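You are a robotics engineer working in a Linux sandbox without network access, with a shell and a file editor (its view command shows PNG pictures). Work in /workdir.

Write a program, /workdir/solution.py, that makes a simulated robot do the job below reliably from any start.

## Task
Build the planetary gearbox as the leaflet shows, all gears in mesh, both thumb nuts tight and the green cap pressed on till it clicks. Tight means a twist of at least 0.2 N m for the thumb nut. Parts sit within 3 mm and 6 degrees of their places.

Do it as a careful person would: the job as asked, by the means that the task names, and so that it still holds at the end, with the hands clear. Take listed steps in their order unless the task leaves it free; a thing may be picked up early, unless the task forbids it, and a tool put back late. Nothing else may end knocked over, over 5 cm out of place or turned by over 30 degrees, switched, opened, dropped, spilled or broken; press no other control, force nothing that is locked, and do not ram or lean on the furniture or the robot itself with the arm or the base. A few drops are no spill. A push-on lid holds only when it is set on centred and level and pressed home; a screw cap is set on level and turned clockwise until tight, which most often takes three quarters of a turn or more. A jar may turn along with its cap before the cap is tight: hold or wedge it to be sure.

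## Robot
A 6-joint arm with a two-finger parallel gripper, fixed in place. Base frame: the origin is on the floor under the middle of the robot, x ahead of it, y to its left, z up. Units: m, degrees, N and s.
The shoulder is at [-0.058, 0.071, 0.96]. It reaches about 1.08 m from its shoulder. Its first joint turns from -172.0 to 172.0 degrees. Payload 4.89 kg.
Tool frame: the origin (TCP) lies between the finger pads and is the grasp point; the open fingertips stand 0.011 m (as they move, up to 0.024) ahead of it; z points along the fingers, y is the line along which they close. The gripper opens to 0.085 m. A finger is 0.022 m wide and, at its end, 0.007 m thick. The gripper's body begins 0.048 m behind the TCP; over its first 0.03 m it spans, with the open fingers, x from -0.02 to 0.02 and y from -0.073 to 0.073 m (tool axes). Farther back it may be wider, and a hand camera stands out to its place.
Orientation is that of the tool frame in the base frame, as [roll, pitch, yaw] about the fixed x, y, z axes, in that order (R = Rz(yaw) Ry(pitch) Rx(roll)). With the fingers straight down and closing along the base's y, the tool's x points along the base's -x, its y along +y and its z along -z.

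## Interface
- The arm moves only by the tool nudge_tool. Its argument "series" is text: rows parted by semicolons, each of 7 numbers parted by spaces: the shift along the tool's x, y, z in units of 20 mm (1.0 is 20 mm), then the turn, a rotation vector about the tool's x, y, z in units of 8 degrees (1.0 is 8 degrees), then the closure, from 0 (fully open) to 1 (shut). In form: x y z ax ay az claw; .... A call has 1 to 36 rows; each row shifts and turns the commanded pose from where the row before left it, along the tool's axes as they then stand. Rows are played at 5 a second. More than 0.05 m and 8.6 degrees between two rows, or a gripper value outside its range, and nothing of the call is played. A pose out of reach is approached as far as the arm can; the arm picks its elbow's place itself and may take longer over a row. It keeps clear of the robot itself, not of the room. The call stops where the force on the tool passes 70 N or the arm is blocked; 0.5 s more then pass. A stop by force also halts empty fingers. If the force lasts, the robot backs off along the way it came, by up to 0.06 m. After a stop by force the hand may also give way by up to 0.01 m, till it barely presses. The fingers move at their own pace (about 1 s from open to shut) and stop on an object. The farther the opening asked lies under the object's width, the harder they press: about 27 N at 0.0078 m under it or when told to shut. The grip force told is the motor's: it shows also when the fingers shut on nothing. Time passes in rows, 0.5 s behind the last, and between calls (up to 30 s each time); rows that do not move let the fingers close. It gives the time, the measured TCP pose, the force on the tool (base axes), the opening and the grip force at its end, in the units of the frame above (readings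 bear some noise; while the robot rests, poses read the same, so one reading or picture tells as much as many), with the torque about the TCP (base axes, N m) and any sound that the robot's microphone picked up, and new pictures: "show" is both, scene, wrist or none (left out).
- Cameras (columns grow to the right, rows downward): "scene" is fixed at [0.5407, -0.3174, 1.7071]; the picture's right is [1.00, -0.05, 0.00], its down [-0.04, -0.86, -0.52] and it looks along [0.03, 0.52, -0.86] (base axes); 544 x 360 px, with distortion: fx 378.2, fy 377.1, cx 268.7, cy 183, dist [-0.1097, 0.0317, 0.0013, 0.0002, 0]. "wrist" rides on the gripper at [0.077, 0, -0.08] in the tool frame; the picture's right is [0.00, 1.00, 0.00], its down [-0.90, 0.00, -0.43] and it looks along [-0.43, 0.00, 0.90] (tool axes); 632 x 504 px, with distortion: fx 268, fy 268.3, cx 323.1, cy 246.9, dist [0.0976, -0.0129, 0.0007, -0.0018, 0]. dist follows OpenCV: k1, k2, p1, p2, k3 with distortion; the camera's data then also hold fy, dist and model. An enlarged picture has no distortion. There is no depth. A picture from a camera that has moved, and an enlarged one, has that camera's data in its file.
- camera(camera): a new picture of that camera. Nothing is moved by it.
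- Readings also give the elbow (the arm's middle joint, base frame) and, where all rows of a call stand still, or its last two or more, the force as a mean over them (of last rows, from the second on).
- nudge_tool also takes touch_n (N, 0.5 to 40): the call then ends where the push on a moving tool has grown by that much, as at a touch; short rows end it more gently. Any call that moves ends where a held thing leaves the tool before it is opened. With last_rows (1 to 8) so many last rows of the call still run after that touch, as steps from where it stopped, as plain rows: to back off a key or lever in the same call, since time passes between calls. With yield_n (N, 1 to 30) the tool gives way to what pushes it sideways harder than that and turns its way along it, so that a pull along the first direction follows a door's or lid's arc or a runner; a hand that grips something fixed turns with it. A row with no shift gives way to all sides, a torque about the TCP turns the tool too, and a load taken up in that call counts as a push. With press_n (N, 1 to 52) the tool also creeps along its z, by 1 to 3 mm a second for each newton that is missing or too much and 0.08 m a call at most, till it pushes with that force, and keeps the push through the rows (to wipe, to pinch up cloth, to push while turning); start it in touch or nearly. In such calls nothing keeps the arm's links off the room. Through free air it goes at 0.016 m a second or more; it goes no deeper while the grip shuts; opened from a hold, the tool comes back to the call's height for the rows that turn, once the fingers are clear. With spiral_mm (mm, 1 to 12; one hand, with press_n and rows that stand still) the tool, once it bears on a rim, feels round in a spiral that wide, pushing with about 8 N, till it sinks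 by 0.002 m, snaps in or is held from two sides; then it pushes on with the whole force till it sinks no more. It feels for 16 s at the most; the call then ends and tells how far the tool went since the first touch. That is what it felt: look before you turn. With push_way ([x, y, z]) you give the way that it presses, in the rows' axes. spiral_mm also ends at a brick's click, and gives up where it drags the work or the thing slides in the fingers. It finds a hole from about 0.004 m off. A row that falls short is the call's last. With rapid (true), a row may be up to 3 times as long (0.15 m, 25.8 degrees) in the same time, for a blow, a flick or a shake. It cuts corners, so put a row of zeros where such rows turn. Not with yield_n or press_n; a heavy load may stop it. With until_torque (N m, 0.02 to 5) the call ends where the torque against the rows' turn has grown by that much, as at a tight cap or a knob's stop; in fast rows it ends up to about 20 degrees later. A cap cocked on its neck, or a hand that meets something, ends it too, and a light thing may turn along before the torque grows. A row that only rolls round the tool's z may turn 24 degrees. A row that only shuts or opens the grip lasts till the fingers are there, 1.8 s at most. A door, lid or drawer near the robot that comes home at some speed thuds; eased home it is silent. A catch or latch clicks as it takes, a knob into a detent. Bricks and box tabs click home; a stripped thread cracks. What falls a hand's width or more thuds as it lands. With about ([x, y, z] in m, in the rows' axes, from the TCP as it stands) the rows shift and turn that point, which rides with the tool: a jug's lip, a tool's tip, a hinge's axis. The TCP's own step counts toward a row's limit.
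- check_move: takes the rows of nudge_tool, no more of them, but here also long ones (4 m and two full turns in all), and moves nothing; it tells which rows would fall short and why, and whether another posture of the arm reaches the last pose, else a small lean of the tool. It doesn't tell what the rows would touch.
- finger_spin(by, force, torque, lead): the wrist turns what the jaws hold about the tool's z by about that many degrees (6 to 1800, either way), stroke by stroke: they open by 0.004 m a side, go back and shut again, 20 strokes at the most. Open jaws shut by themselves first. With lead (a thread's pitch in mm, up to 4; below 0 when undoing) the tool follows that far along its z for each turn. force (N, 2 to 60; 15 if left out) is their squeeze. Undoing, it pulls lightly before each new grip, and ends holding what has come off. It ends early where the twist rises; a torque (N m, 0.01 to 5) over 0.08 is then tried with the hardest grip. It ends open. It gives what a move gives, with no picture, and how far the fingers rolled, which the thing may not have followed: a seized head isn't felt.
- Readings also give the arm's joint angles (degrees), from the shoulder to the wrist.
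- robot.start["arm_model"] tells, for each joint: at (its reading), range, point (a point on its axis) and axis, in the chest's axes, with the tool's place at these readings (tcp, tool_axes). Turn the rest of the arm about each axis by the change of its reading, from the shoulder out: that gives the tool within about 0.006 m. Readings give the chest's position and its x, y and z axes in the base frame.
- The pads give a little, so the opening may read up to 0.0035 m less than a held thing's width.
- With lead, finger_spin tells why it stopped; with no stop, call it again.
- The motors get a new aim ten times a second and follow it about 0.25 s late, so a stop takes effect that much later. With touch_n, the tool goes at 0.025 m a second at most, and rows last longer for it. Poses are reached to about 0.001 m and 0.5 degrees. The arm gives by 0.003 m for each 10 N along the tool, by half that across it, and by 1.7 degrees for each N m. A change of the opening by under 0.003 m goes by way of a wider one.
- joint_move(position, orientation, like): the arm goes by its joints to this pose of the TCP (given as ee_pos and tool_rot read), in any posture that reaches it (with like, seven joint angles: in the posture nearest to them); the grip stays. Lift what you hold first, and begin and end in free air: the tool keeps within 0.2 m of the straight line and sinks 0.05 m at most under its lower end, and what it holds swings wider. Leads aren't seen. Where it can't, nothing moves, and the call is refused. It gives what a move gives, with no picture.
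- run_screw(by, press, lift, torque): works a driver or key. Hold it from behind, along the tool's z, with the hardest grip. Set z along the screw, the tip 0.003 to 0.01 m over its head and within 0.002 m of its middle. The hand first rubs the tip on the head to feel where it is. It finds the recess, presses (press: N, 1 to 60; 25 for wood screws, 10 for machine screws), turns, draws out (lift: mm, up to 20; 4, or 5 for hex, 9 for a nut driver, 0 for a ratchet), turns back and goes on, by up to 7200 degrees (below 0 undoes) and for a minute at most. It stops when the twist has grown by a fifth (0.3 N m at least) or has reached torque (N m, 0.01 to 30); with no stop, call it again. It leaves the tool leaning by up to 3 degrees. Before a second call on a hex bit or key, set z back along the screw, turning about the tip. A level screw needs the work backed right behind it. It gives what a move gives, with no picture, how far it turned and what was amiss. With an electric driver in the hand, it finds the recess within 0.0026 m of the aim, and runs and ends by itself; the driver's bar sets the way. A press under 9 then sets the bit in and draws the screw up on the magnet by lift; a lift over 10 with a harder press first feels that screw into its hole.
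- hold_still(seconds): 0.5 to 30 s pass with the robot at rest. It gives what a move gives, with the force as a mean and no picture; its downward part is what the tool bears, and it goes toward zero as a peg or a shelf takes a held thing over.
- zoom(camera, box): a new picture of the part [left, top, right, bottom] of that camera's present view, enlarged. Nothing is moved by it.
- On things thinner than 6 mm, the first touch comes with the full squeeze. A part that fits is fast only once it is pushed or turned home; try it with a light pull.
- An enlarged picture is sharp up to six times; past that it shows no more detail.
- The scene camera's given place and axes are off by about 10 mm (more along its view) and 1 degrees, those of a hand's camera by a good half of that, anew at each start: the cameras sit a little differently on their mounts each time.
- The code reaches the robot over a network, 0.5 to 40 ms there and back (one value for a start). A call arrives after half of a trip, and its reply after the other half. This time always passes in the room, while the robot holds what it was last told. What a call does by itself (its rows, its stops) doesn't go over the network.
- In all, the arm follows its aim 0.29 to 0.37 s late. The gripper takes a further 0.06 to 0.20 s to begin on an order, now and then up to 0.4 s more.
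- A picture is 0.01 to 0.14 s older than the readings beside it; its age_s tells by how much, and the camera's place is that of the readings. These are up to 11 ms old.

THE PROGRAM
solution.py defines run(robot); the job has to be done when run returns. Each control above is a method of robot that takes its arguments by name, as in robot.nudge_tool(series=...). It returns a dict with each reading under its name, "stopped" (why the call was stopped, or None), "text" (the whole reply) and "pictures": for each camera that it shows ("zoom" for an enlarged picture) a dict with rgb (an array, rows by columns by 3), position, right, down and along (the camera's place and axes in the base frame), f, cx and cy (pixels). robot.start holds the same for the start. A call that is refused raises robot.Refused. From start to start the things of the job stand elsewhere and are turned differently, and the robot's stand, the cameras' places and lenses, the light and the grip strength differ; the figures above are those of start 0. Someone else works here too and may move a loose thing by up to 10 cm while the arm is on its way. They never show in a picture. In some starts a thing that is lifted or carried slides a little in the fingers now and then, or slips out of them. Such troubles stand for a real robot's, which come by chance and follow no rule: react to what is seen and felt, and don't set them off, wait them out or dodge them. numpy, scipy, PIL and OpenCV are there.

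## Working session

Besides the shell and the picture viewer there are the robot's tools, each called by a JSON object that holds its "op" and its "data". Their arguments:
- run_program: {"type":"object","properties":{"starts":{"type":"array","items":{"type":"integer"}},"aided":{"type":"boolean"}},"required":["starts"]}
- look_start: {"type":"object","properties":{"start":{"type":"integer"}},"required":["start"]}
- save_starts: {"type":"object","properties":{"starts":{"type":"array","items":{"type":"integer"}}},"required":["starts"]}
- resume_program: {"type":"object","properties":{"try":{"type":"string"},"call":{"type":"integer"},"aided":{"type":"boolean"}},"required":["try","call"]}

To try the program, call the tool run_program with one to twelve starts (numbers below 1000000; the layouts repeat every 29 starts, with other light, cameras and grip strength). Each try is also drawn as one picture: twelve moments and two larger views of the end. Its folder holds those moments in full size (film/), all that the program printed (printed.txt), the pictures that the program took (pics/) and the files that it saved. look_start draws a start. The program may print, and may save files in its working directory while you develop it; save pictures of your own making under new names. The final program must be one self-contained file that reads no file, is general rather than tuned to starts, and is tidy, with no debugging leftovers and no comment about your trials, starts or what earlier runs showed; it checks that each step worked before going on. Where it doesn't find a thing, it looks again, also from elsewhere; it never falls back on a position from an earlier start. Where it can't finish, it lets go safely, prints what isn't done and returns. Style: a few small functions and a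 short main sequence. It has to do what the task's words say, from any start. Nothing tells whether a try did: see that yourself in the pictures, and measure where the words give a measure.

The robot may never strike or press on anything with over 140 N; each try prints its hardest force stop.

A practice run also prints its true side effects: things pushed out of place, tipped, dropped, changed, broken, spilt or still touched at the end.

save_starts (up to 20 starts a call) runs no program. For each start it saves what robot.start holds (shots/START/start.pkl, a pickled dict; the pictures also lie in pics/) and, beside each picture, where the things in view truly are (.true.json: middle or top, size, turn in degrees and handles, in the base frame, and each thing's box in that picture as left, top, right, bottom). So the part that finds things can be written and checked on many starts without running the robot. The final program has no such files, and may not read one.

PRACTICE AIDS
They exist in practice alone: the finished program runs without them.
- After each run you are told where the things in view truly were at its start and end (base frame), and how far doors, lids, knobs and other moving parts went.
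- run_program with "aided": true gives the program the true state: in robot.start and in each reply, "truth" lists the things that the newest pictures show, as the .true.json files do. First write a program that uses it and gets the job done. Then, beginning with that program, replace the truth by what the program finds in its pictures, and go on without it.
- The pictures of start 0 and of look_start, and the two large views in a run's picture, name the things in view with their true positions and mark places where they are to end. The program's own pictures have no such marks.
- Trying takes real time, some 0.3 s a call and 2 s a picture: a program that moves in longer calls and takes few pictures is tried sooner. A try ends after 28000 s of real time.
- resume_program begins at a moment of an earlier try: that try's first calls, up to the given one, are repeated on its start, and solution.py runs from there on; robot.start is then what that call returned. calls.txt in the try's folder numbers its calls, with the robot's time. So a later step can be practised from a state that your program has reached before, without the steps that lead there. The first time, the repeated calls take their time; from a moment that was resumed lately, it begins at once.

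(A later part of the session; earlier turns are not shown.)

View /workdir/v/fin_close.png

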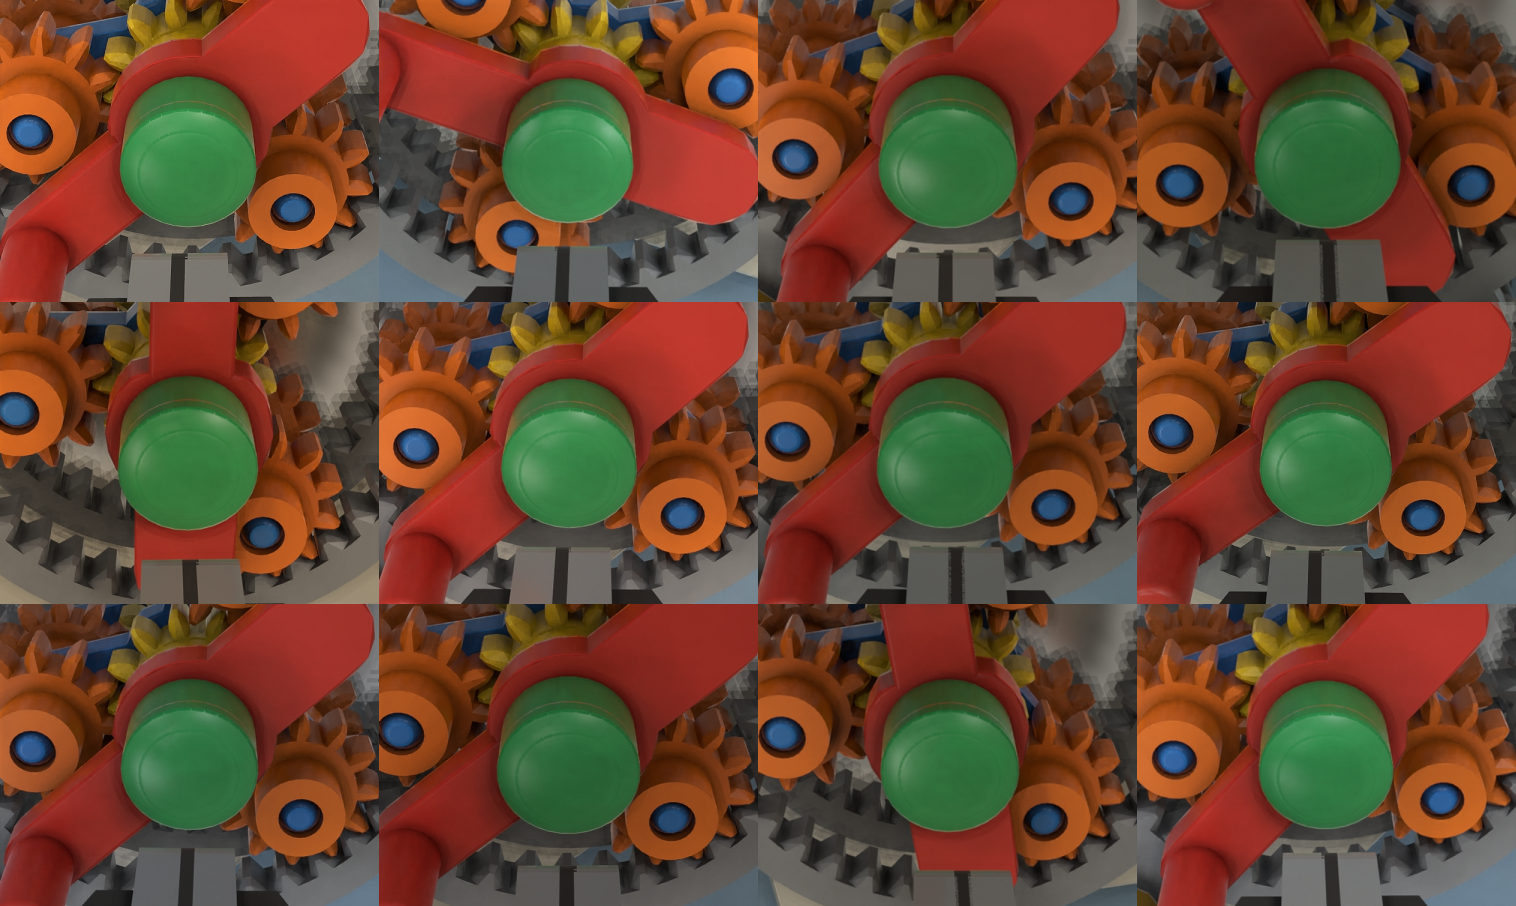

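View /workdir/v/fin_scene.png

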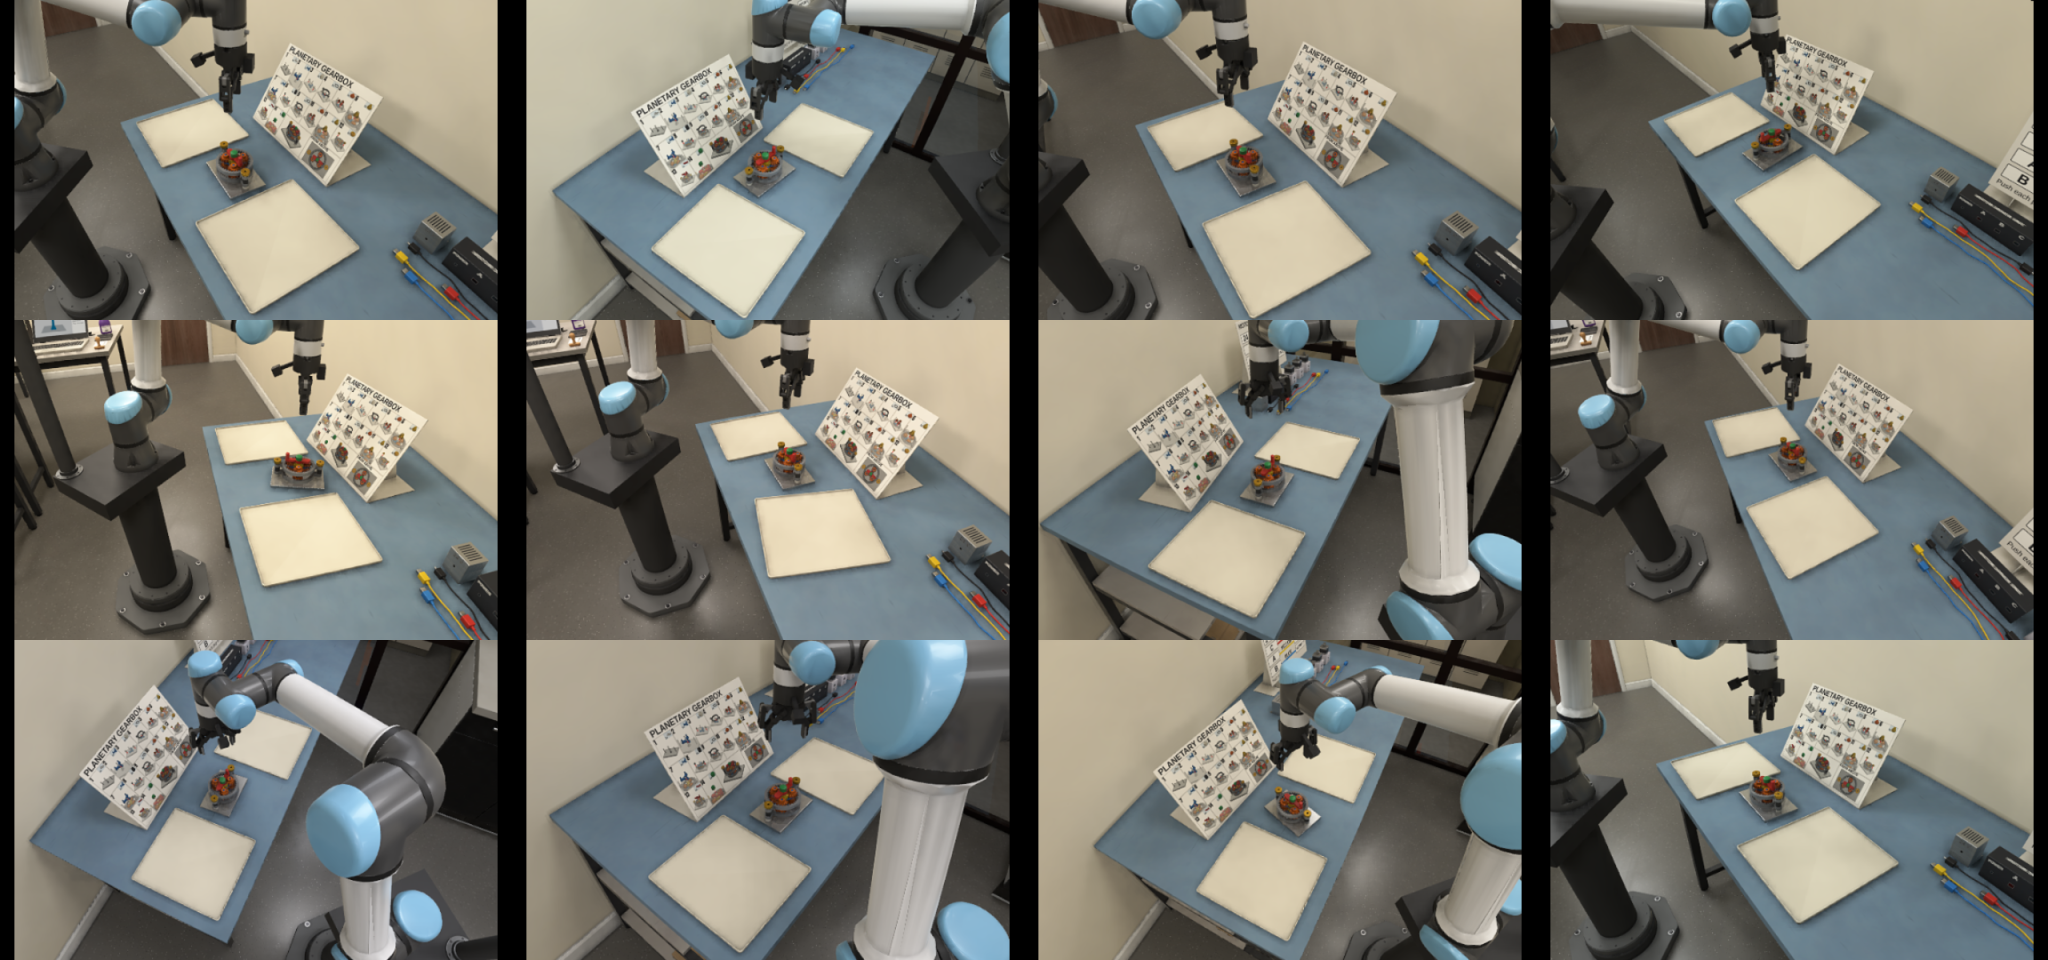

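{"op": "run_program", "data": {"starts": [112,113,114,115,116,117,118,119,120,121,122,123]}}

```text
start 112: the program ran to its end; ended at 1200 s after 616 calls; force stops 0; side effects: none; picture: runs/048_start112/film.png
truly, at the start (base frame, m): gearbox base middle [0.621, 0.423, 0.785], turned -45.0 degrees; planet carrier middle [0.409, 0.729, 0.758], turned 98.0 degrees; short spacer middle [0.387, 0.423, 0.749], turned 162.0 degrees; short spacer middle [0.395, 0.827, 0.745], turned -27.0 degrees; ring gear middle [0.503, 0.619, 0.749], turned -45.0 degrees; planet gear middle [0.278, 0.627, 0.754], turned 143.0 degrees; planet gear middle [0.344, 0.54, 0.754], turned 47.0 degrees; planet gear middle [0.498, 0.795, 0.75], turned -135.0 degrees; sun gear middle [0.453, 0.518, 0.758], turned -123.0 degrees; planet carrier middle [0.886, 0.065, 0.754], turned 112.0 degrees; long spacer middle [0.995, 0.292, 0.749], turned 126.0 degrees; long spacer middle [0.588, 0.254, 0.749], turned -146.0 degrees; ring gear middle [0.817, 0.305, 0.749], turned -45.0 degrees; planet gear middle [0.742, 0.485, 0.75], turned 62.0 degrees; planet gear middle [0.697, 0.129, 0.754], turned 17.0 degrees; planet gear middle [0.484, 0.299, 0.75], turned 118.0 degrees
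truly, at the end (base frame, m): gearbox base middle [0.621, 0.423, 0.785], turned -45.0 degrees; planet carrier middle [0.624, 0.415, 0.769], turned -164.0 degrees; ring gear middle [0.621, 0.423, 0.797], turned -45.0 degrees; planet gear middle [0.592, 0.43, 0.802], turned 121.0 degrees; planet gear middle [0.593, 0.43, 0.773], turned 0.0 degrees; planet gear middle [0.642, 0.444, 0.802], turned -151.0 degrees; sun gear middle [0.621, 0.423, 0.777], turned -164.0 degrees; planet carrier middle [0.624, 0.415, 0.798], turned -164.0 degrees; long spacer middle [0.572, 0.472, 0.783], turned -176.0 degrees; long spacer middle [0.671, 0.374, 0.783], turned -91.0 degrees; ring gear middle [0.621, 0.423, 0.768], turned -45.0 degrees; planet gear middle [0.63, 0.394, 0.773], turned 179.0 degrees; planet gear middle [0.63, 0.394, 0.802], turned 89.0 degrees; planet gear middle [0.642, 0.444, 0.773], turned 149.0 degrees; sun gear middle [0.621, 0.423, 0.806], turned 76.0 degrees; hand crank middle [0.624, 0.421, 0.828], turned -44.0 degrees
Trying again: the planet is no longer where it was
Trying again: stopped in row 8: the held thing left the tool; the commanded pose is now the measured one
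Trying again: stopped in row 8: the held thing left the tool; the commanded pose is now the measured one
Trying again: the sun has to be taken hold of anew
Trying again: the long spacer has to be taken hold of anew
The gearbox is built.

start 113: the program ran to its end; ended at 901 s after 417 calls; force stops 0; side effects: none; picture: runs/048_start113/film.png
truly, at the start (base frame, m): gearbox base middle [0.562, 0.127, 0.785], turned -118.0 degrees; planet carrier middle [0.405, 0.532, 0.758], turned -42.0 degrees; short spacer middle [0.581, 0.347, 0.745], turned -111.0 degrees; short spacer middle [0.378, 0.148, 0.745], turned 46.0 degrees; ring gear middle [0.501, 0.425, 0.749], turned -42.0 degrees; planet gear middle [0.38, 0.301, 0.754], turned -95.0 degrees; planet gear middle [0.658, 0.289, 0.75], turned 89.0 degrees; planet gear middle [0.327, 0.355, 0.754], turned 108.0 degrees; sun gear middle [0.387, 0.401, 0.758], turned -41.0 degrees; planet carrier middle [0.928, 0.002, 0.758], turned -45.0 degrees; long spacer middle [0.736, 0.03, 0.753], turned 164.0 degrees; long spacer middle [0.929, -0.101, 0.749], turned 139.0 degrees; ring gear middle [0.817, 0.093, 0.749], turned -45.0 degrees; planet gear middle [0.825, -0.241, 0.75], turned -107.0 degrees; planet gear middle [0.647, -0.115, 0.75], turned 24.0 degrees; planet gear middle [0.712, 0.181, 0.75], turned 132.0 degrees
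truly, at the end (base frame, m): gearbox base middle [0.563, 0.127, 0.785], turned -118.0 degrees; planet carrier middle [0.569, 0.123, 0.798], turned -119.0 degrees; short spacer middle [0.596, 0.189, 0.757], turned -61.0 degrees; short spacer middle [0.53, 0.065, 0.757], turned 70.0 degrees; ring gear middle [0.536, 0.24, 0.763], turned -95.0 degrees; planet gear middle [0.562, 0.156, 0.773], turned -40.0 degrees; planet gear middle [0.589, 0.112, 0.773], turned 50.0 degrees; planet gear middle [0.327, 0.355, 0.754], turned 108.0 degrees; sun gear middle [0.387, 0.401, 0.758], turned -41.0 degrees; planet carrier middle [0.562, 0.134, 0.769], turned 2.0 degrees; long spacer middle [0.53, 0.065, 0.783], turned 152.0 degrees; long spacer middle [0.595, 0.189, 0.783], turned 164.0 degrees; ring gear middle [0.563, 0.127, 0.769], turned -118.0 degrees; planet gear middle [0.825, -0.241, 0.75], turned -107.0 degrees; planet gear middle [0.647, -0.115, 0.75], turned 24.0 degrees; planet gear middle [0.537, 0.111, 0.773], turned 137.0 degrees
Trying again: the carrier is no longer where it was
Trying again: stopped in row 16: the held thing left the tool; the commanded pose is now the measured one
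Stopped: no ring is to be found. Not fitted: ring, planet, planet, planet, sun, nut, nut, crank, cap.

start 114: the program ran to its end; ended at 1185 s after 581 calls; force stops 0; side effects: none; picture: runs/048_start114/film.png
truly, at the start (base frame, m): gearbox base middle [0.59, 0.238, 0.785], turned -52.0 degrees; planet carrier middle [0.376, 0.553, 0.758], turned -45.0 degrees; short spacer middle [0.51, 0.333, 0.745], turned -157.0 degrees; short spacer middle [0.674, 0.349, 0.745], turned 77.0 degrees; ring gear middle [0.467, 0.442, 0.749], turned -45.0 degrees; planet gear middle [0.338, 0.41, 0.754], turned -176.0 degrees; planet gear middle [0.468, 0.098, 0.75], turned -74.0 degrees; planet gear middle [0.49, 0.164, 0.75], turned 18.0 degrees; sun gear middle [0.531, 0.605, 0.754], turned -12.0 degrees; planet carrier middle [0.893, 0.037, 0.758], turned -45.0 degrees; long spacer middle [0.68, -0.099, 0.753], turned 24.0 degrees; long spacer middle [0.714, 0.255, 0.749], turned -44.0 degrees; ring gear middle [0.781, 0.128, 0.749], turned -45.0 degrees; planet gear middle [0.573, 0.096, 0.75], turned -173.0 degrees; planet gear middle [0.62, 0.019, 0.754], turned 63.0 degrees; planet gear middle [0.779, -0.1, 0.754], turned -88.0 degrees
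truly, at the end (base frame, m): gearbox base middle [0.59, 0.239, 0.785], turned -53.0 degrees; planet carrier middle [0.595, 0.243, 0.798], turned -53.0 degrees; ring gear middle [0.59, 0.239, 0.797], turned -53.0 degrees; planet gear middle [0.593, 0.209, 0.802], turned 114.0 degrees; planet gear middle [0.613, 0.257, 0.773], turned -38.0 degrees; planet gear middle [0.562, 0.25, 0.773], turned -8.0 degrees; sun gear middle [0.59, 0.239, 0.777], turned -54.0 degrees; planet carrier middle [0.596, 0.243, 0.769], turned -52.0 degrees; long spacer middle [0.632, 0.183, 0.783], turned -42.0 degrees; ring gear middle [0.589, 0.238, 0.768], turned -53.0 degrees; planet gear middle [0.593, 0.209, 0.773], turned -68.0 degrees; planet gear middle [0.562, 0.25, 0.802], turned 82.0 degrees; planet gear middle [0.613, 0.257, 0.802], turned -67.0 degrees; sun gear middle [0.59, 0.239, 0.806], turned -172.0 degrees; hand crank middle [0.592, 0.236, 0.828], turned -53.0 degrees; thumb nut middle [0.547, 0.294, 0.81], turned -73.0 degrees
Trying again: the fingers did not get hold of the crank
Trying again: the crank is not on its seat
The gearbox is built.

start 115: the program ran to its end; ended at 958 s after 497 calls; force stops 0; side effects: gb sun0 on the floor; picture: runs/048_start115/film.png
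truly, at the start (base frame, m): gearbox base middle [0.586, 0.3, 0.785], turned 48.0 degrees; planet carrier middle [0.412, 0.589, 0.758], turned -45.0 degrees; short spacer middle [0.67, 0.421, 0.745], turned 102.0 degrees; short spacer middle [0.386, 0.409, 0.749], turned -114.0 degrees; ring gear middle [0.503, 0.477, 0.749], turned -45.0 degrees; planet gear middle [0.313, 0.286, 0.75], turned -95.0 degrees; planet gear middle [0.549, 0.644, 0.75], turned 172.0 degrees; planet gear middle [0.383, 0.686, 0.75], turned -170.0 degrees; sun gear middle [0.469, 0.642, 0.754], turned -50.0 degrees; planet carrier middle [0.857, -0.013, 0.758], turned -43.0 degrees; long spacer middle [0.895, -0.139, 0.749], turned -130.0 degrees; long spacer middle [0.87, 0.06, 0.753], turned 131.0 degrees; ring gear middle [0.817, 0.164, 0.749], turned -45.0 degrees; planet gear middle [0.625, -0.029, 0.75], turned 134.0 degrees; planet gear middle [0.436, 0.206, 0.75], turned 143.0 degrees; planet gear middle [0.738, -0.01, 0.754], turned -168.0 degrees
truly, at the end (base frame, m): gearbox base middle [0.586, 0.3, 0.785], turned 48.0 degrees; planet carrier middle [0.591, 0.295, 0.769], turned -132.0 degrees; short spacer middle [0.539, 0.248, 0.757], turned 135.0 degrees; short spacer middle [0.633, 0.352, 0.757], turned -74.0 degrees; ring gear middle [0.586, 0.3, 0.768], turned -132.0 degrees; planet gear middle [0.557, 0.291, 0.773], turned -115.0 degrees; planet gear middle [0.558, 0.291, 0.802], turned 154.0 degrees; planet gear middle [0.592, 0.329, 0.802], turned -176.0 degrees; planet carrier middle [0.588, 0.307, 0.798], turned -12.0 degrees; long spacer middle [0.633, 0.352, 0.783], turned -111.0 degrees; long spacer middle [0.54, 0.248, 0.783], turned 136.0 degrees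; ring gear middle [0.586, 0.3, 0.797], turned 48.0 degrees; planet gear middle [0.608, 0.28, 0.773], turned 124.0 degrees; planet gear middle [0.592, 0.329, 0.773], turned -147.0 degrees; planet gear middle [0.608, 0.28, 0.802], turned -148.0 degrees; sun gear middle [0.586, 0.3, 0.777], turned -132.0 degrees
Trying again: the short spacer is no longer where it was
Trying again: stopped in row 8: the held thing left the tool; the commanded pose is now the measured one
Trying again: stopped in row 9: the held thing left the tool; the commanded pose is now the measured one
Stopped: no sun is to be found. Not fitted: sun, nut, nut, crank, cap.

start 116: the program ran to its end; ended at 1068 s after 558 calls; force stops 0; side effects: none; picture: runs/048_start116/film.png
truly, at the start (base frame, m): gearbox base middle [0.613, 0.273, 0.785], turned -39.0 degrees; planet carrier middle [0.398, 0.587, 0.758], turned -120.0 degrees; short spacer middle [0.742, 0.35, 0.745], turned 7.0 degrees; short spacer middle [0.426, 0.229, 0.745], turned -129.0 degrees; ring gear middle [0.503, 0.477, 0.749], turned -45.0 degrees; planet gear middle [0.545, 0.631, 0.75], turned 22.0 degrees; planet gear middle [0.42, 0.359, 0.754], turned 158.0 degrees; planet gear middle [0.238, 0.366, 0.75], turned -2.0 degrees; sun gear middle [0.243, 0.522, 0.754], turned -86.0 degrees; planet carrier middle [0.793, -0.082, 0.758], turned -49.0 degrees; long spacer middle [0.723, -0.064, 0.753], turned 163.0 degrees; long spacer middle [0.823, 0.291, 0.749], turned 109.0 degrees; ring gear middle [0.817, 0.163, 0.749], turned -45.0 degrees; planet gear middle [0.904, -0.05, 0.75], turned 167.0 degrees; planet gear middle [0.667, 0.019, 0.754], turned -48.0 degrees; planet gear middle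 [1.031, 0.135, 0.75], turned -63.0 degrees
truly, at the end (base frame, m): gearbox base middle [0.613, 0.273, 0.785], turned -38.0 degrees; planet carrier middle [0.615, 0.266, 0.769], turned -158.0 degrees; ring gear middle [0.613, 0.273, 0.797], turned -38.0 degrees; planet gear middle [0.583, 0.277, 0.802], turned -22.0 degrees; planet gear middle [0.631, 0.296, 0.773], turned -174.0 degrees; planet gear middle [0.624, 0.245, 0.773], turned -84.0 degrees; sun gear middle [0.613, 0.273, 0.806], turned -159.0 degrees; planet carrier middle [0.618, 0.279, 0.798], turned -38.0 degrees; long spacer middle [0.667, 0.229, 0.783], turned 72.0 degrees; ring gear middle [0.613, 0.273, 0.768], turned -38.0 degrees; planet gear middle [0.624, 0.245, 0.802], turned 157.0 degrees; planet gear middle [0.583, 0.277, 0.773], turned -22.0 degrees; planet gear middle [0.631, 0.296, 0.802], turned -53.0 degrees; sun gear middle [0.613, 0.273, 0.777], turned 21.0 degrees; hand crank middle [0.616, 0.271, 0.828], turned -39.0 degrees; thumb nut middle [0.558, 0.316, 0.81], turned -96.0 degrees
Trying again: the planet is no longer where it was
Trying again: the planet has to be taken hold of anew
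The gearbox is built.

start 117: the program ran to its end; ended at 971 s after 525 calls; force stops 0; side effects: none; picture: runs/048_start117/film.png
truly, at the start (base frame, m): gearbox base middle [0.674, 0.381, 0.785], turned 86.0 degrees; planet carrier middle [0.708, 0.725, 0.758], turned -90.0 degrees; short spacer middle [0.47, 0.404, 0.745], turned -96.0 degrees; short spacer middle [0.487, 0.66, 0.749], turned -68.0 degrees; ring gear middle [0.693, 0.582, 0.749], turned -90.0 degrees; planet gear middle [0.541, 0.417, 0.75], turned 103.0 degrees; planet gear middle [0.567, 0.514, 0.754], turned 86.0 degrees; planet gear middle [0.571, 0.677, 0.754], turned -104.0 degrees; sun gear middle [0.42, 0.712, 0.754], turned 166.0 degrees; planet carrier middle [0.601, -0.15, 0.754], turned 172.0 degrees; long spacer middle [0.773, 0.37, 0.749], turned -10.0 degrees; long spacer middle [0.465, 0.278, 0.749], turned 103.0 degrees; ring gear middle [0.688, 0.134, 0.749], turned -90.0 degrees; planet gear middle [0.499, 0.032, 0.754], turned -24.0 degrees; planet gear middle [0.649, 0.009, 0.754], turned -107.0 degrees; planet gear middle [0.592, 0.134, 0.754], turned -147.0 degrees
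truly, at the end (base frame, m): gearbox base middle [0.674, 0.381, 0.785], turned 86.0 degrees; planet carrier middle [0.67, 0.388, 0.769], turned 27.0 degrees; ring gear middle [0.674, 0.381, 0.768], turned -94.0 degrees; planet gear middle [0.657, 0.356, 0.773], turned 131.0 degrees; planet gear middle [0.703, 0.379, 0.773], turned 41.0 degrees; planet gear middle [0.657, 0.356, 0.802], turned -140.0 degrees; sun gear middle [0.674, 0.381, 0.777], turned 146.0 degrees; planet carrier middle [0.681, 0.38, 0.798], turned -94.0 degrees; ring gear middle [0.674, 0.381, 0.797], turned -94.0 degrees; planet gear middle [0.661, 0.408, 0.802], turned 69.0 degrees; planet gear middle [0.704, 0.379, 0.802], turned -79.0 degrees; planet gear middle [0.66, 0.408, 0.773], turned 160.0 degrees; sun gear middle [0.674, 0.381, 0.806], turned -93.0 degrees; hand crank middle [0.674, 0.377, 0.828], turned -93.0 degrees; thumb nut middle [0.678, 0.451, 0.81], turned -37.0 degrees; thumb nut middle [0.669, 0.311, 0.81], turned -64.0 degrees
The gearbox is built.

start 118: the program ran to its end; ended at 1000 s after 531 calls; force stops 0; side effects: none; picture: runs/048_start118/film.png
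truly, at the start (base frame, m): gearbox base middle [0.597, 0.24, 0.785], turned -53.0 degrees; planet carrier middle [0.377, 0.553, 0.758], turned -45.0 degrees; short spacer middle [0.499, 0.168, 0.745], turned -17.0 degrees; short spacer middle [0.273, 0.244, 0.745], turned -72.0 degrees; ring gear middle [0.467, 0.442, 0.749], turned -45.0 degrees; planet gear middle [0.424, 0.179, 0.75], turned -9.0 degrees; planet gear middle [0.419, 0.289, 0.754], turned -129.0 degrees; planet gear middle [0.325, 0.305, 0.754], turned 98.0 degrees; sun gear middle [0.298, 0.482, 0.758], turned -45.0 degrees; planet carrier middle [0.952, -0.027, 0.754], turned -50.0 degrees; long spacer middle [0.69, 0.098, 0.753], turned 130.0 degrees; long spacer middle [0.648, 0.391, 0.749], turned -167.0 degrees; ring gear middle [0.781, 0.128, 0.749], turned -45.0 degrees; planet gear middle [0.49, 0.082, 0.75], turned 140.0 degrees; planet gear middle [0.691, -0.036, 0.754], turned 71.0 degrees; planet gear middle [0.668, -0.134, 0.75], turned -153.0 degrees
truly, at the end (base frame, m): gearbox base middle [0.598, 0.24, 0.785], turned -53.0 degrees; planet carrier middle [0.604, 0.245, 0.769], turned -52.0 degrees; ring gear middle [0.598, 0.24, 0.797], turned -53.0 degrees; planet gear middle [0.602, 0.21, 0.773], turned 82.0 degrees; planet gear middle [0.571, 0.252, 0.773], turned -159.0 degrees; planet gear middle [0.601, 0.21, 0.802], turned 21.0 degrees; sun gear middle [0.598, 0.24, 0.806], turned -53.0 degrees; planet carrier middle [0.591, 0.243, 0.798], turned 67.0 degrees; long spacer middle [0.556, 0.296, 0.783], turned 156.0 degrees; long spacer middle [0.64, 0.183, 0.783], turned -158.0 degrees; ring gear middle [0.598, 0.24, 0.768], turned -53.0 degrees; planet gear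 middle [0.622, 0.258, 0.773], turned 169.0 degrees; planet gear middle [0.622, 0.258, 0.802], turned 112.0 degrees; planet gear middle [0.57, 0.252, 0.802], turned -128.0 degrees; sun gear middle [0.598, 0.24, 0.777], turned 8.0 degrees; hand crank middle [0.6, 0.237, 0.828], turned -53.0 degrees
The gearbox is built.

start 119: the program ran to its end; ended at 1150 s after 577 calls; force stops 0; side effects: none; picture: runs/048_start119/film.png
truly, at the start (base frame, m): gearbox base middle [0.564, 0.294, 0.785], turned -42.0 degrees; planet carrier middle [0.341, 0.589, 0.758], turned -45.0 degrees; short spacer middle [0.624, 0.369, 0.745], turned -150.0 degrees; ring gear middle [0.38, 0.419, 0.749], turned -32.0 degrees; planet gear middle [0.319, 0.279, 0.754], turned -174.0 degrees; planet gear middle [0.494, 0.647, 0.75], turned -146.0 degrees; planet gear middle [0.423, 0.193, 0.75], turned -101.0 degrees; sun gear middle [0.212, 0.318, 0.754], turned -104.0 degrees; planet carrier middle [0.857, 0.073, 0.758], turned -45.0 degrees; long spacer middle [0.878, -0.092, 0.749], turned -148.0 degrees; long spacer middle [0.677, -0.054, 0.753], turned -45.0 degrees; ring gear middle [0.746, 0.163, 0.749], turned -45.0 degrees; planet gear middle [0.589, 0.005, 0.754], turned -30.0 degrees; planet gear middle [0.925, 0.158, 0.75], turned 34.0 degrees; planet gear middle [0.453, 0.115, 0.75], turned 17.0 degrees; sun gear middle [0.709, 0.065, 0.758], turned -159.0 degrees
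truly, at the end (base frame, m): gearbox base middle [0.564, 0.294, 0.785], turned -42.0 degrees; planet carrier middle [0.569, 0.299, 0.798], turned -42.0 degrees; ring gear middle [0.563, 0.294, 0.768], turned -42.0 degrees; planet gear middle [0.584, 0.316, 0.773], turned -176.0 degrees; planet gear middle [0.573, 0.265, 0.802], turned 122.0 degrees; planet gear middle [0.535, 0.3, 0.773], turned -116.0 degrees; sun gear middle [0.564, 0.294, 0.806], turned -162.0 degrees; planet carrier middle [0.569, 0.299, 0.769], turned -42.0 degrees; ring gear middle [0.564, 0.294, 0.797], turned -42.0 degrees; planet gear middle [0.535, 0.3, 0.802], turned 2.0 degrees; planet gear middle [0.584, 0.316, 0.802], turned 63.0 degrees; planet gear middle [0.573, 0.265, 0.773], turned -57.0 degrees; sun gear middle [0.564, 0.294, 0.777], turned -162.0 degrees; hand crank middle [0.566, 0.292, 0.828], turned -42.0 degrees; thumb nut middle [0.616, 0.247, 0.81], turned -2.0 degrees; thumb nut middle [0.512, 0.34, 0.81], turned -89.0 degrees
Trying again: stopped in row 8: the held thing left the tool; the commanded pose is now the measured one
Trying again: stopped in row 7: the held thing left the tool; the commanded pose is now the measured one
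Trying again: the nut has to be taken hold of anew
The gearbox is built.

start 120: the program ran to its end; ended at 1013 s after 531 calls; force stops 0; side effects: none; picture: runs/048_start120/film.png
truly, at the start (base frame, m): gearbox base middle [0.41, 0.212, 0.785], turned 159.0 degrees; planet carrier middle [0.268, 0.599, 0.758], turned -45.0 degrees; short spacer middle [0.407, 0.036, 0.745], turned -127.0 degrees; short spacer middle [0.226, 0.463, 0.749], turned -43.0 degrees; ring gear middle [0.36, 0.488, 0.749], turned -45.0 degrees; planet gear middle [0.58, 0.353, 0.75], turned 129.0 degrees; planet gear middle [0.486, 0.372, 0.75], turned -98.0 degrees; planet gear middle [0.109, 0.345, 0.75], turned 153.0 degrees; sun gear middle [0.208, 0.416, 0.758], turned -104.0 degrees; planet carrier middle [0.902, 0.151, 0.754], turned 31.0 degrees; long spacer middle [0.496, 0.085, 0.753], turned -87.0 degrees; long spacer middle [0.679, -0.088, 0.753], turned 125.0 degrees; ring gear middle [0.675, 0.163, 0.749], turned -45.0 degrees; planet gear middle [0.654, -0.022, 0.754], turned -108.0 degrees; planet gear middle [0.476, -0.021, 0.75], turned 163.0 degrees; planet gear middle [0.539, 0.031, 0.754], turned -39.0 degrees
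truly, at the end (base frame, m): gearbox base middle [0.41, 0.212, 0.785], turned 159.0 degrees; planet carrier middle [0.415, 0.207, 0.769], turned -140.0 degrees; ring gear middle [0.411, 0.212, 0.797], turned 159.0 degrees; planet gear middle [0.381, 0.207, 0.773], turned 113.0 degrees; planet gear middle [0.421, 0.24, 0.773], turned -68.0 degrees; planet gear middle [0.43, 0.189, 0.802], turned 84.0 degrees; sun gear middle [0.41, 0.212, 0.806], turned -138.0 degrees; planet carrier middle [0.403, 0.211, 0.798], turned 101.0 degrees; long spacer middle [0.476, 0.187, 0.783], turned -50.0 degrees; long spacer middle [0.345, 0.237, 0.783], turned 88.0 degrees; ring gear middle [0.41, 0.212, 0.768], turned 159.0 degrees; planet gear middle [0.421, 0.24, 0.802], turned -37.0 degrees; planet gear middle [0.381, 0.207, 0.802], turned -157.0 degrees; planet gear middle [0.43, 0.189, 0.773], turned -67.0 degrees; sun gear middle [0.41, 0.212, 0.777], turned -79.0 degrees; hand crank middle [0.414, 0.212, 0.828], turned -18.0 degrees
The gearbox is built.

start 121: the program ran to its end; ended at 988 s after 532 calls; force stops 0; side effects: none; picture: runs/048_start121/film.png
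truly, at the start (base frame, m): gearbox base middle [0.625, 0.362, 0.785], turned -45.0 degrees; planet carrier middle [0.342, 0.607, 0.758], turned 137.0 degrees; short spacer middle [0.418, 0.294, 0.745], turned 73.0 degrees; short spacer middle [0.533, 0.253, 0.745], turned 125.0 degrees; ring gear middle [0.493, 0.571, 0.749], turned -43.0 degrees; planet gear middle [0.41, 0.521, 0.754], turned -136.0 degrees; planet gear middle [0.384, 0.368, 0.754], turned 49.0 degrees; planet gear middle [0.65, 0.504, 0.75], turned -45.0 degrees; sun gear middle [0.212, 0.431, 0.754], turned 170.0 degrees; planet carrier middle [0.809, 0.055, 0.758], turned 110.0 degrees; long spacer middle [0.601, 0.247, 0.749], turned 98.0 degrees; long spacer middle [0.882, -0.056, 0.749], turned -92.0 degrees; ring gear middle [0.8, 0.218, 0.749], turned -41.0 degrees; planet gear middle [0.758, 0.371, 0.75], turned 42.0 degrees; planet gear middle [0.705, 0.452, 0.75], turned 151.0 degrees; planet gear middle [0.763, -0.038, 0.754], turned -81.0 degrees
truly, at the end (base frame, m): gearbox base middle [0.624, 0.361, 0.785], turned -45.0 degrees; planet carrier middle [0.627, 0.355, 0.798], turned -163.0 degrees; ring gear middle [0.625, 0.362, 0.797], turned -45.0 degrees; planet gear middle [0.633, 0.333, 0.802], turned -120.0 degrees; planet gear middle [0.596, 0.369, 0.802], turned 29.0 degrees; planet gear middle [0.595, 0.369, 0.773], turned -60.0 degrees; sun gear middle [0.625, 0.362, 0.806], turned 137.0 degrees; planet carrier middle [0.627, 0.354, 0.769], turned -163.0 degrees; long spacer middle [0.674, 0.312, 0.783], turned 124.0 degrees; ring gear middle [0.624, 0.361, 0.768], turned -45.0 degrees; planet gear middle [0.645, 0.383, 0.773], turned 59.0 degrees; planet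 gear middle [0.633, 0.333, 0.773], turned -150.0 degrees; planet gear middle [0.646, 0.384, 0.802], turned -31.0 degrees; sun gear middle [0.624, 0.362, 0.777], turned -163.0 degrees; hand crank middle [0.628, 0.359, 0.828], turned -44.0 degrees; thumb nut middle [0.674, 0.312, 0.81], turned 104.0 degrees
The gearbox is built.

start 122: the program ran to its end; ended at 1137 s after 574 calls; force stops 0; side effects: none; picture: runs/048_start122/film.png
truly, at the start (base frame, m): gearbox base middle [0.585, 0.317, 0.785], turned -45.0 degrees; planet carrier middle [0.376, 0.624, 0.758], turned -45.0 degrees; short spacer middle [0.374, 0.261, 0.745], turned 179.0 degrees; short spacer middle [0.726, 0.382, 0.745], turned 26.0 degrees; ring gear middle [0.467, 0.513, 0.749], turned -45.0 degrees; planet gear middle [0.316, 0.558, 0.754], turned 176.0 degrees; planet gear middle [0.644, 0.442, 0.75], turned 106.0 degrees; planet gear middle [0.413, 0.412, 0.754], turned 144.0 degrees; sun gear middle [0.254, 0.53, 0.758], turned 71.0 degrees; planet carrier middle [0.854, 0.151, 0.758], turned -162.0 degrees; long spacer middle [0.411, 0.28, 0.749], turned -71.0 degrees; long spacer middle [0.403, 0.219, 0.749], turned -44.0 degrees; ring gear middle [0.759, 0.025, 0.749], turned -83.0 degrees; planet gear middle [0.493, 0.221, 0.75], turned 52.0 degrees; planet gear middle [0.655, -0.061, 0.75], turned -145.0 degrees; planet gear middle [0.456, 0.175, 0.75], turned -7.0 degrees
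truly, at the end (base frame, m): gearbox base middle [0.586, 0.317, 0.785], turned -45.0 degrees; planet carrier middle [0.591, 0.322, 0.798], turned -45.0 degrees; ring gear middle [0.586, 0.317, 0.768], turned -45.0 degrees; planet gear middle [0.594, 0.288, 0.802], turned 179.0 degrees; planet gear middle [0.607, 0.339, 0.773], turned 119.0 degrees; planet gear middle [0.557, 0.325, 0.802], turned 120.0 degrees; sun gear middle [0.586, 0.317, 0.806], turned 15.0 degrees; planet carrier middle [0.591, 0.323, 0.769], turned -45.0 degrees; long spacer middle [0.636, 0.268, 0.783], turned -31.0 degrees; long spacer middle [0.537, 0.366, 0.783], turned 0.0 degrees; ring gear middle [0.586, 0.317, 0.797], turned -45.0 degrees; planet gear middle [0.594, 0.289, 0.773], turned -31.0 degrees; planet gear middle [0.607, 0.339, 0.802], turned -90.0 degrees; planet gear middle [0.557, 0.325, 0.773], turned -30.0 degrees; sun gear middle [0.586, 0.317, 0.777], turned -164.0 degrees; hand crank middle [0.589, 0.315, 0.828], turned -45.0 degrees
Trying again: the carrier is no longer where it was
Trying again: stopped in row 9: the held thing left the tool; the commanded pose is now the measured one
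Trying again: stopped in row 8: the held thing left the tool; the commanded pose is now the measured one
The gearbox is built.

start 123: the program ran to its end; ended at 1008 s after 549 calls; force stops 0; side effects: none; picture: runs/048_start123/film.png
truly, at the start (base frame, m): gearbox base middle [0.655, 0.365, 0.785], turned -137.0 degrees; planet carrier middle [0.447, 0.695, 0.758], turned -45.0 degrees; short spacer middle [0.559, 0.416, 0.745], turned 110.0 degrees; short spacer middle [0.487, 0.281, 0.745], turned -69.0 degrees; ring gear middle [0.549, 0.597, 0.749], turned -45.0 degrees; planet gear middle [0.521, 0.373, 0.75], turned -153.0 degrees; planet gear middle [0.5, 0.48, 0.754], turned -57.0 degrees; planet gear middle [0.343, 0.404, 0.75], turned 53.0 degrees; sun gear middle [0.292, 0.561, 0.758], turned 142.0 degrees; planet carrier middle [1.082, 0.098, 0.754], turned -133.0 degrees; long spacer middle [0.79, 0.101, 0.753], turned -58.0 degrees; long spacer middle [0.642, 0.201, 0.753], turned -149.0 degrees; ring gear middle [0.843, 0.276, 0.749], turned -48.0 degrees; planet gear middle [0.915, -0.057, 0.75], turned -172.0 degrees; planet gear middle [0.683, 0.122, 0.754], turned -148.0 degrees; planet gear middle [0.833, 0.124, 0.754], turned 144.0 degrees
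truly, at the end (base frame, m): gearbox base middle [0.655, 0.366, 0.785], turned -137.0 degrees; planet carrier middle [0.657, 0.373, 0.769], turned -18.0 degrees; ring gear middle [0.655, 0.366, 0.797], turned 43.0 degrees; planet gear middle [0.626, 0.359, 0.773], turned -151.0 degrees; planet gear middle [0.675, 0.344, 0.773], turned -121.0 degrees; planet gear middle [0.675, 0.344, 0.802], turned -3.0 degrees; sun gear middle [0.655, 0.366, 0.777], turned 103.0 degrees; planet carrier middle [0.648, 0.364, 0.798], turned 103.0 degrees; long spacer middle [0.706, 0.414, 0.783], turned -24.0 degrees; long spacer middle [0.604, 0.318, 0.783], turned -100.0 degrees; ring gear middle [0.655, 0.366, 0.768], turned 43.0 degrees; planet gear middle [0.664, 0.395, 0.802], turned -122.0 degrees; planet gear middle [0.664, 0.394, 0.773], turned -92.0 degrees; planet gear middle [0.626, 0.359, 0.802], turned 177.0 degrees; sun gear middle [0.655, 0.366, 0.806], turned 163.0 degrees; hand crank middle [0.652, 0.363, 0.828], turned -137.0 degrees
Trying again: the carrier has to be taken hold of anew
The gearbox is built.
```

View /workdir/runs/048_start113/film.png

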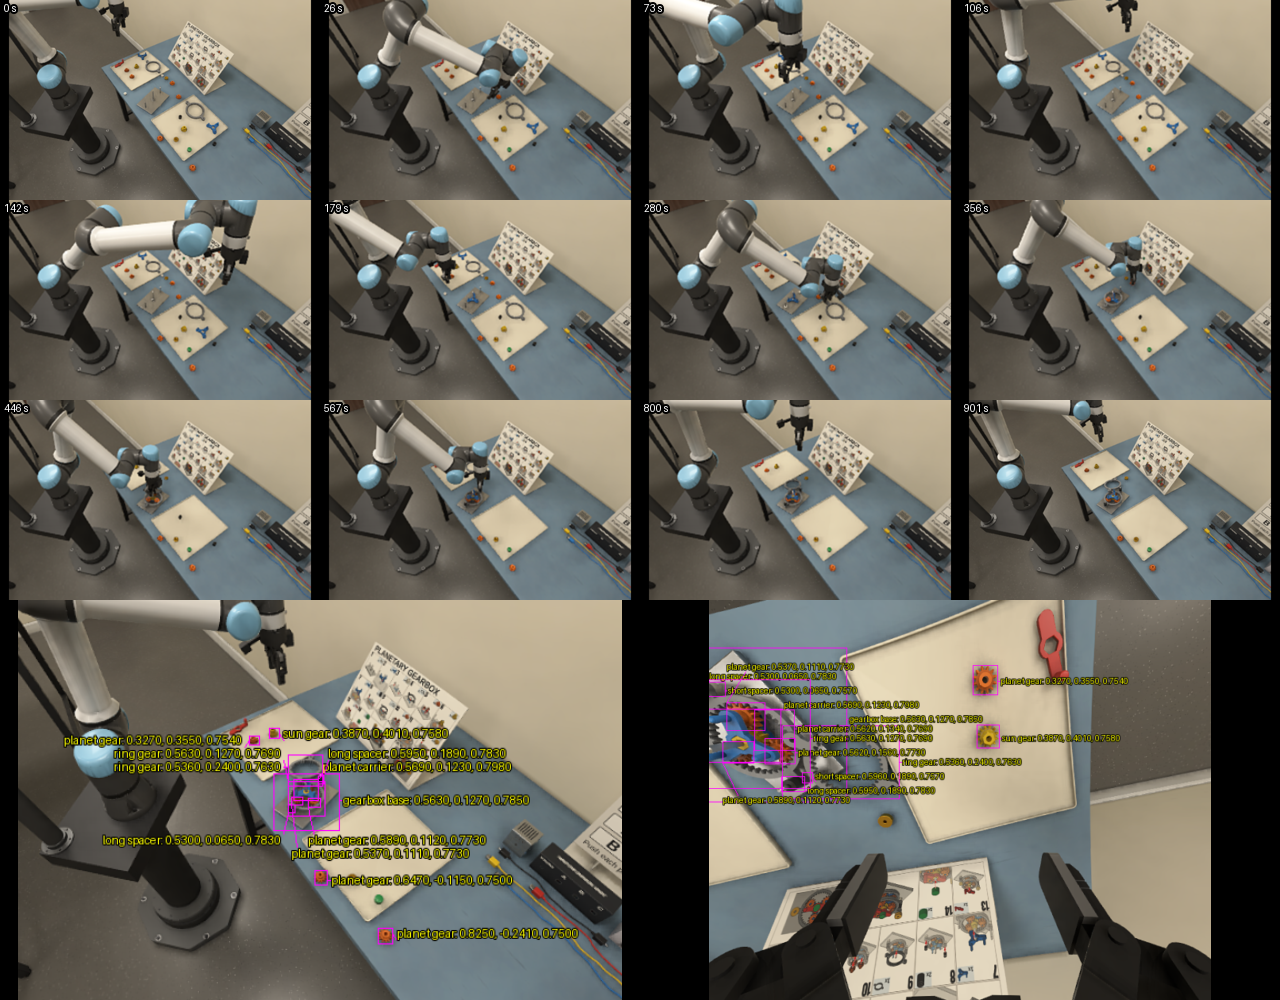

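View /workdir/runs/048_start115/film.png

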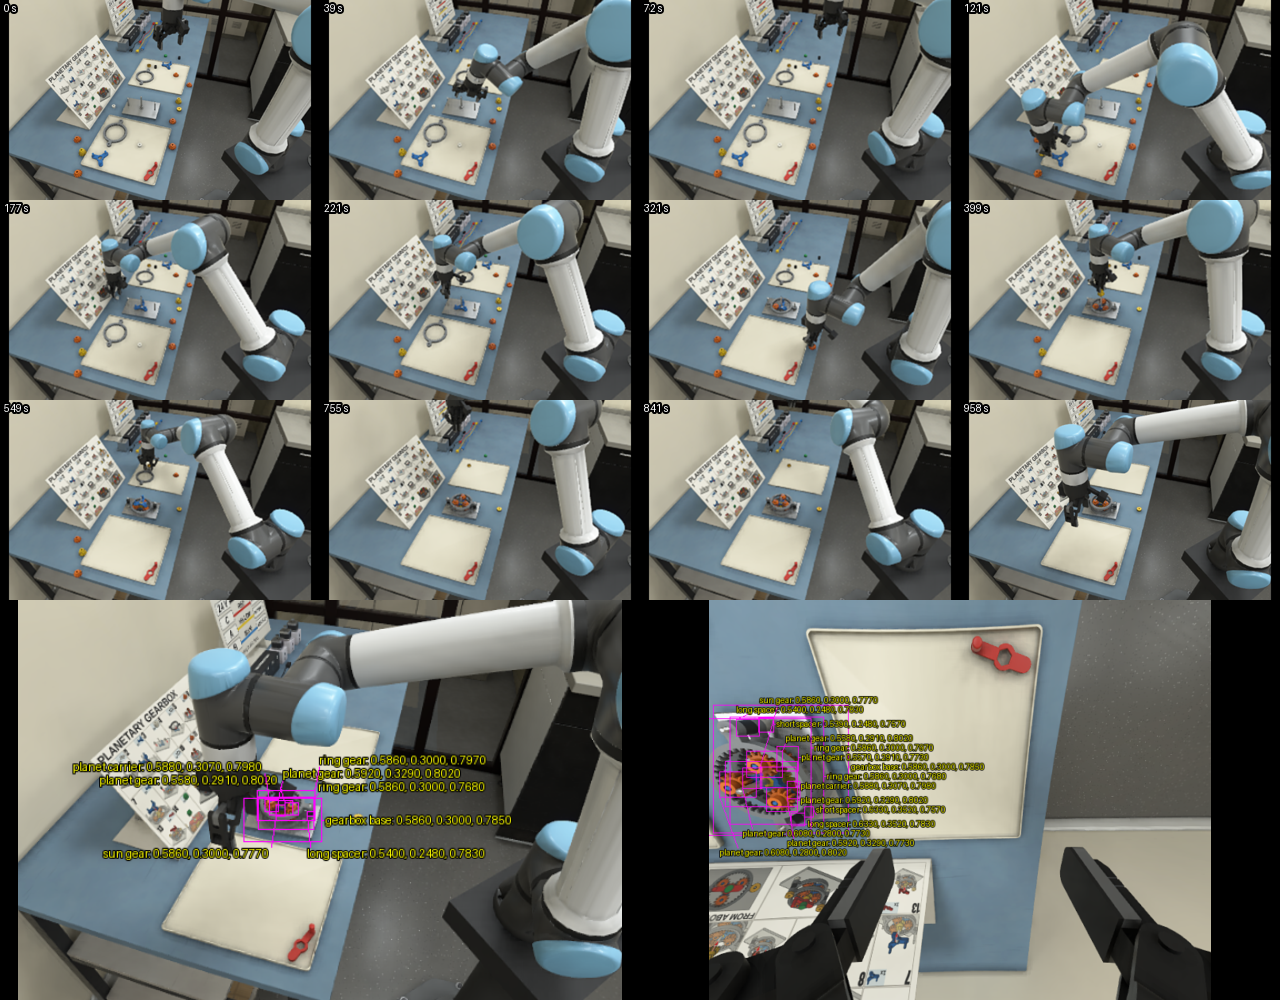

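```bash
cd /workdir && cat mk.sh; cat x/x8.py; ls src x; tail -130 runs/048_start113/calls.txt | awk '{printf "%s:%s:%s ", $1,$2,substr($4,1,1)}'; echo; ls runs/048_start113/pics/*.png | tail -70 | xargs -n1 basename | tr '\n' ' '
```

```text
#!/bin/bash
# mk.sh UPTO [RESUME] [EXTRA]
cat src/[a-z]_*.py x/dbg.py x/e6.py $3 > solution.py
echo "UPTO=$1; RESUME='/workdir/$2'" >> solution.py
python3 -c "import solution"
_plain_line_up=line_up
def prepare(bench,k):
    rng=np.random.default_rng(int(abs(bench.base.pose[0,3])*1000)+SEED)
    _S['rng']=rng; kinds=rng.permutation(len(GRIPS))[:NDROPS]
    _S['drops']={int(rng.choice([i for i,s in enumerate(STEPS) if s[0]==list(GRIPS)[j]])) for j in kinds}; log('drops',sorted(_S['drops']))
    return k
def line_up(bench,step):
    k=len(bench.fitted); a=bench.arm; rng=_S['rng']
    if k in _S['drops']:
        _S['drops'].remove(k)
        up=pose(z=bench.table+CLEAR_OF_SHAFT-bench.load(a.aim)[:,2].min())@a.aim
        way=(bench.base.pose[:3,3]-up[:3,3])*[1,1,0]
        for _ in range(50):
            h=pose(*way*rng.uniform(0,0.1 if step[0]=='ring' else 0.4))@up@pose(z=8)@screw([0,0,0,rng.uniform(-25,25),rng.uniform(-35,35),0])
            if reachable(h) and clearance(h,40,bench.obstacles(bench.held,h[:3,3]))>15 and gap_between(bench.load(h),bench.obstacles(bench.held,h[:3,3]))>10: break
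        else: h=up
        bench.go(h); o=a.opening; a.set_fingers(a.width+16); a.set_fingers(o)
        log('######## DROPPED',step[0],a.hand[:3,3],apart(a.hand,bench.base.pose))
        raise Trouble('dropped')
    return _plain_line_up(bench,step)
src:
a_geom.py
b_shape.py
c_parts.py
d_view.py
e_arm.py
f_find.py
g_bench.py
h_take.py
i_fit.py
j_main.py

x:
basefit.py
cal0.npy
cal0.py
dbg.py
det0.py
det1.pkl
det1.py
det1b.py
det2.pkl
det2.py
dims.py
e1.py
e2.py
e3.py
e4.py
e5.py
e6.py
ed.py
feas.py
final_v1.py
holds.py
leaf.py
lib0.py
margins.py
miss.py
mock.py
mock2.py
nutdim.py
offs.py
p1.py
p2.py
queue.txt
rect.py
rests.py
slips.py
spots.pkl
src_v1
src_v2
src_v3
src_v4
src_v5
stats.py
sunfit.py
sunposes.pkl
t1.py
t2.py
t3.py
t4.py
turn.py
vw.py
x1.py
x10.py
x11.py
x2.py
x3.py
x4.py
x5.py
x6.py
x7.py
x8.py
x9.py
288:544.8:n 289:545.6:j 290:546.9:n 291:567.2:n 292:569.2:n 293:570.3:n 294:572.2:n 295:572.2:z 296:574.2:n 297:574.2:z 298:574.4:z 299:578.4:n 300:578.4:z 301:584.2:n 302:584.2:z 303:585.2:j 304:587.3:n 305:589.4:n 306:593.0:n 307:596.9:n 308:599.8:n 309:601.0:n 310:602.3:n 311:605.6:n 312:605.6:z 313:605.8:z 314:607.9:n 315:607.9:z 316:611.7:n 317:612.6:j 318:615.3:n 319:617.2:n 320:617.2:z 321:620.2:n 322:621.1:j 323:623.9:n 324:625.7:n 325:625.7:z 326:628.7:n 327:629.5:j 328:632.3:n 329:634.2:n 330:634.2:z 331:637.2:n 332:638.0:j 333:640.8:n 334:642.7:n 335:642.7:z 336:646.6:n 337:646.6:z 338:650.7:n 339:650.7:z 340:655.3:z 341:664.2:z 342:677.6:n 343:677.6:z 344:681.9:z 345:682.3:z 346:685.9:n 347:685.9:z 348:692.8:n 349:692.8:z 350:700.2:n 351:700.2:z 352:704.9:z 353:719.1:n 354:719.1:z 355:724.3:z 356:732.7:z 357:742.5:z 358:746.2:n 359:746.2:z 360:750.6:z 361:751.1:z 362:754.4:n 363:754.4:z 364:758.5:z 365:759.0:z 366:762.6:n 367:762.6:z 368:771.1:n 369:771.1:z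 370:775.3:z 371:778.4:n 372:778.4:z 373:782.4:z 374:785.5:n 375:785.5:z 376:792.1:n 377:792.1:z 378:799.5:n 379:799.5:z 380:804.4:z 381:804.9:z 382:805.4:z 383:811.1:n 384:811.1:z 385:818.7:n 386:818.7:z 387:823.1:z 388:823.6:z 389:824.1:z 390:827.9:n 391:827.9:z 392:832.6:z 393:836.1:n 394:836.1:z 395:840.7:z 396:844.2:n 397:844.2:z 398:851.4:n 399:851.4:z 400:855.5:z 401:859.0:n 402:859.0:z 403:863.2:z 404:867.5:n 405:867.5:z 406:873.0:z 407:873.4:z 408:877.1:n 409:877.1:z 410:880.9:z 411:884.3:n 412:884.3:z 413:891.1:n 414:891.1:z 415:895.9:z 416:898.6:n 417:900.7:n 
318_zoom.png 320_zoom.png 325_zoom.png 326_zoom.png 335_zoom.png 337_zoom.png 338_zoom.png 340_zoom.png 342_zoom.png 353_zoom.png 354_zoom.png 356_zoom.png 361_zoom.png 366_zoom.png 372_zoom.png 377_zoom.png 379_zoom.png 381_zoom.png 382_zoom.png 383_zoom.png 386_zoom.png 387_zoom.png 388_zoom.png 390_zoom.png 392_zoom.png 394_zoom.png 395_zoom.png 398_zoom.png 399_zoom.png 400_zoom.png 401_zoom.png 403_zoom.png 404_zoom.png 405_zoom.png 407_zoom.png 408_zoom.png 410_zoom.png 412_zoom.png 414_zoom.png 415_zoom.png 417_zoom.png 418_zoom.png 420_zoom.png 422_zoom.png 425_zoom.png 426_zoom.png 427_zoom.png 428_zoom.png 430_zoom.png 432_zoom.png 433_zoom.png 434_zoom.png 435_zoom.png 437_zoom.png 438_zoom.png 440_zoom.png 441_zoom.png 444_zoom.png 446_zoom.png 447_zoom.png 449_zoom.png 450_zoom.png 452_zoom.png 453_zoom.png 454_zoom.png 456_zoom.png 457_zoom.png 459_zoom.png 462_zoom.png 463_zoom.png 
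```

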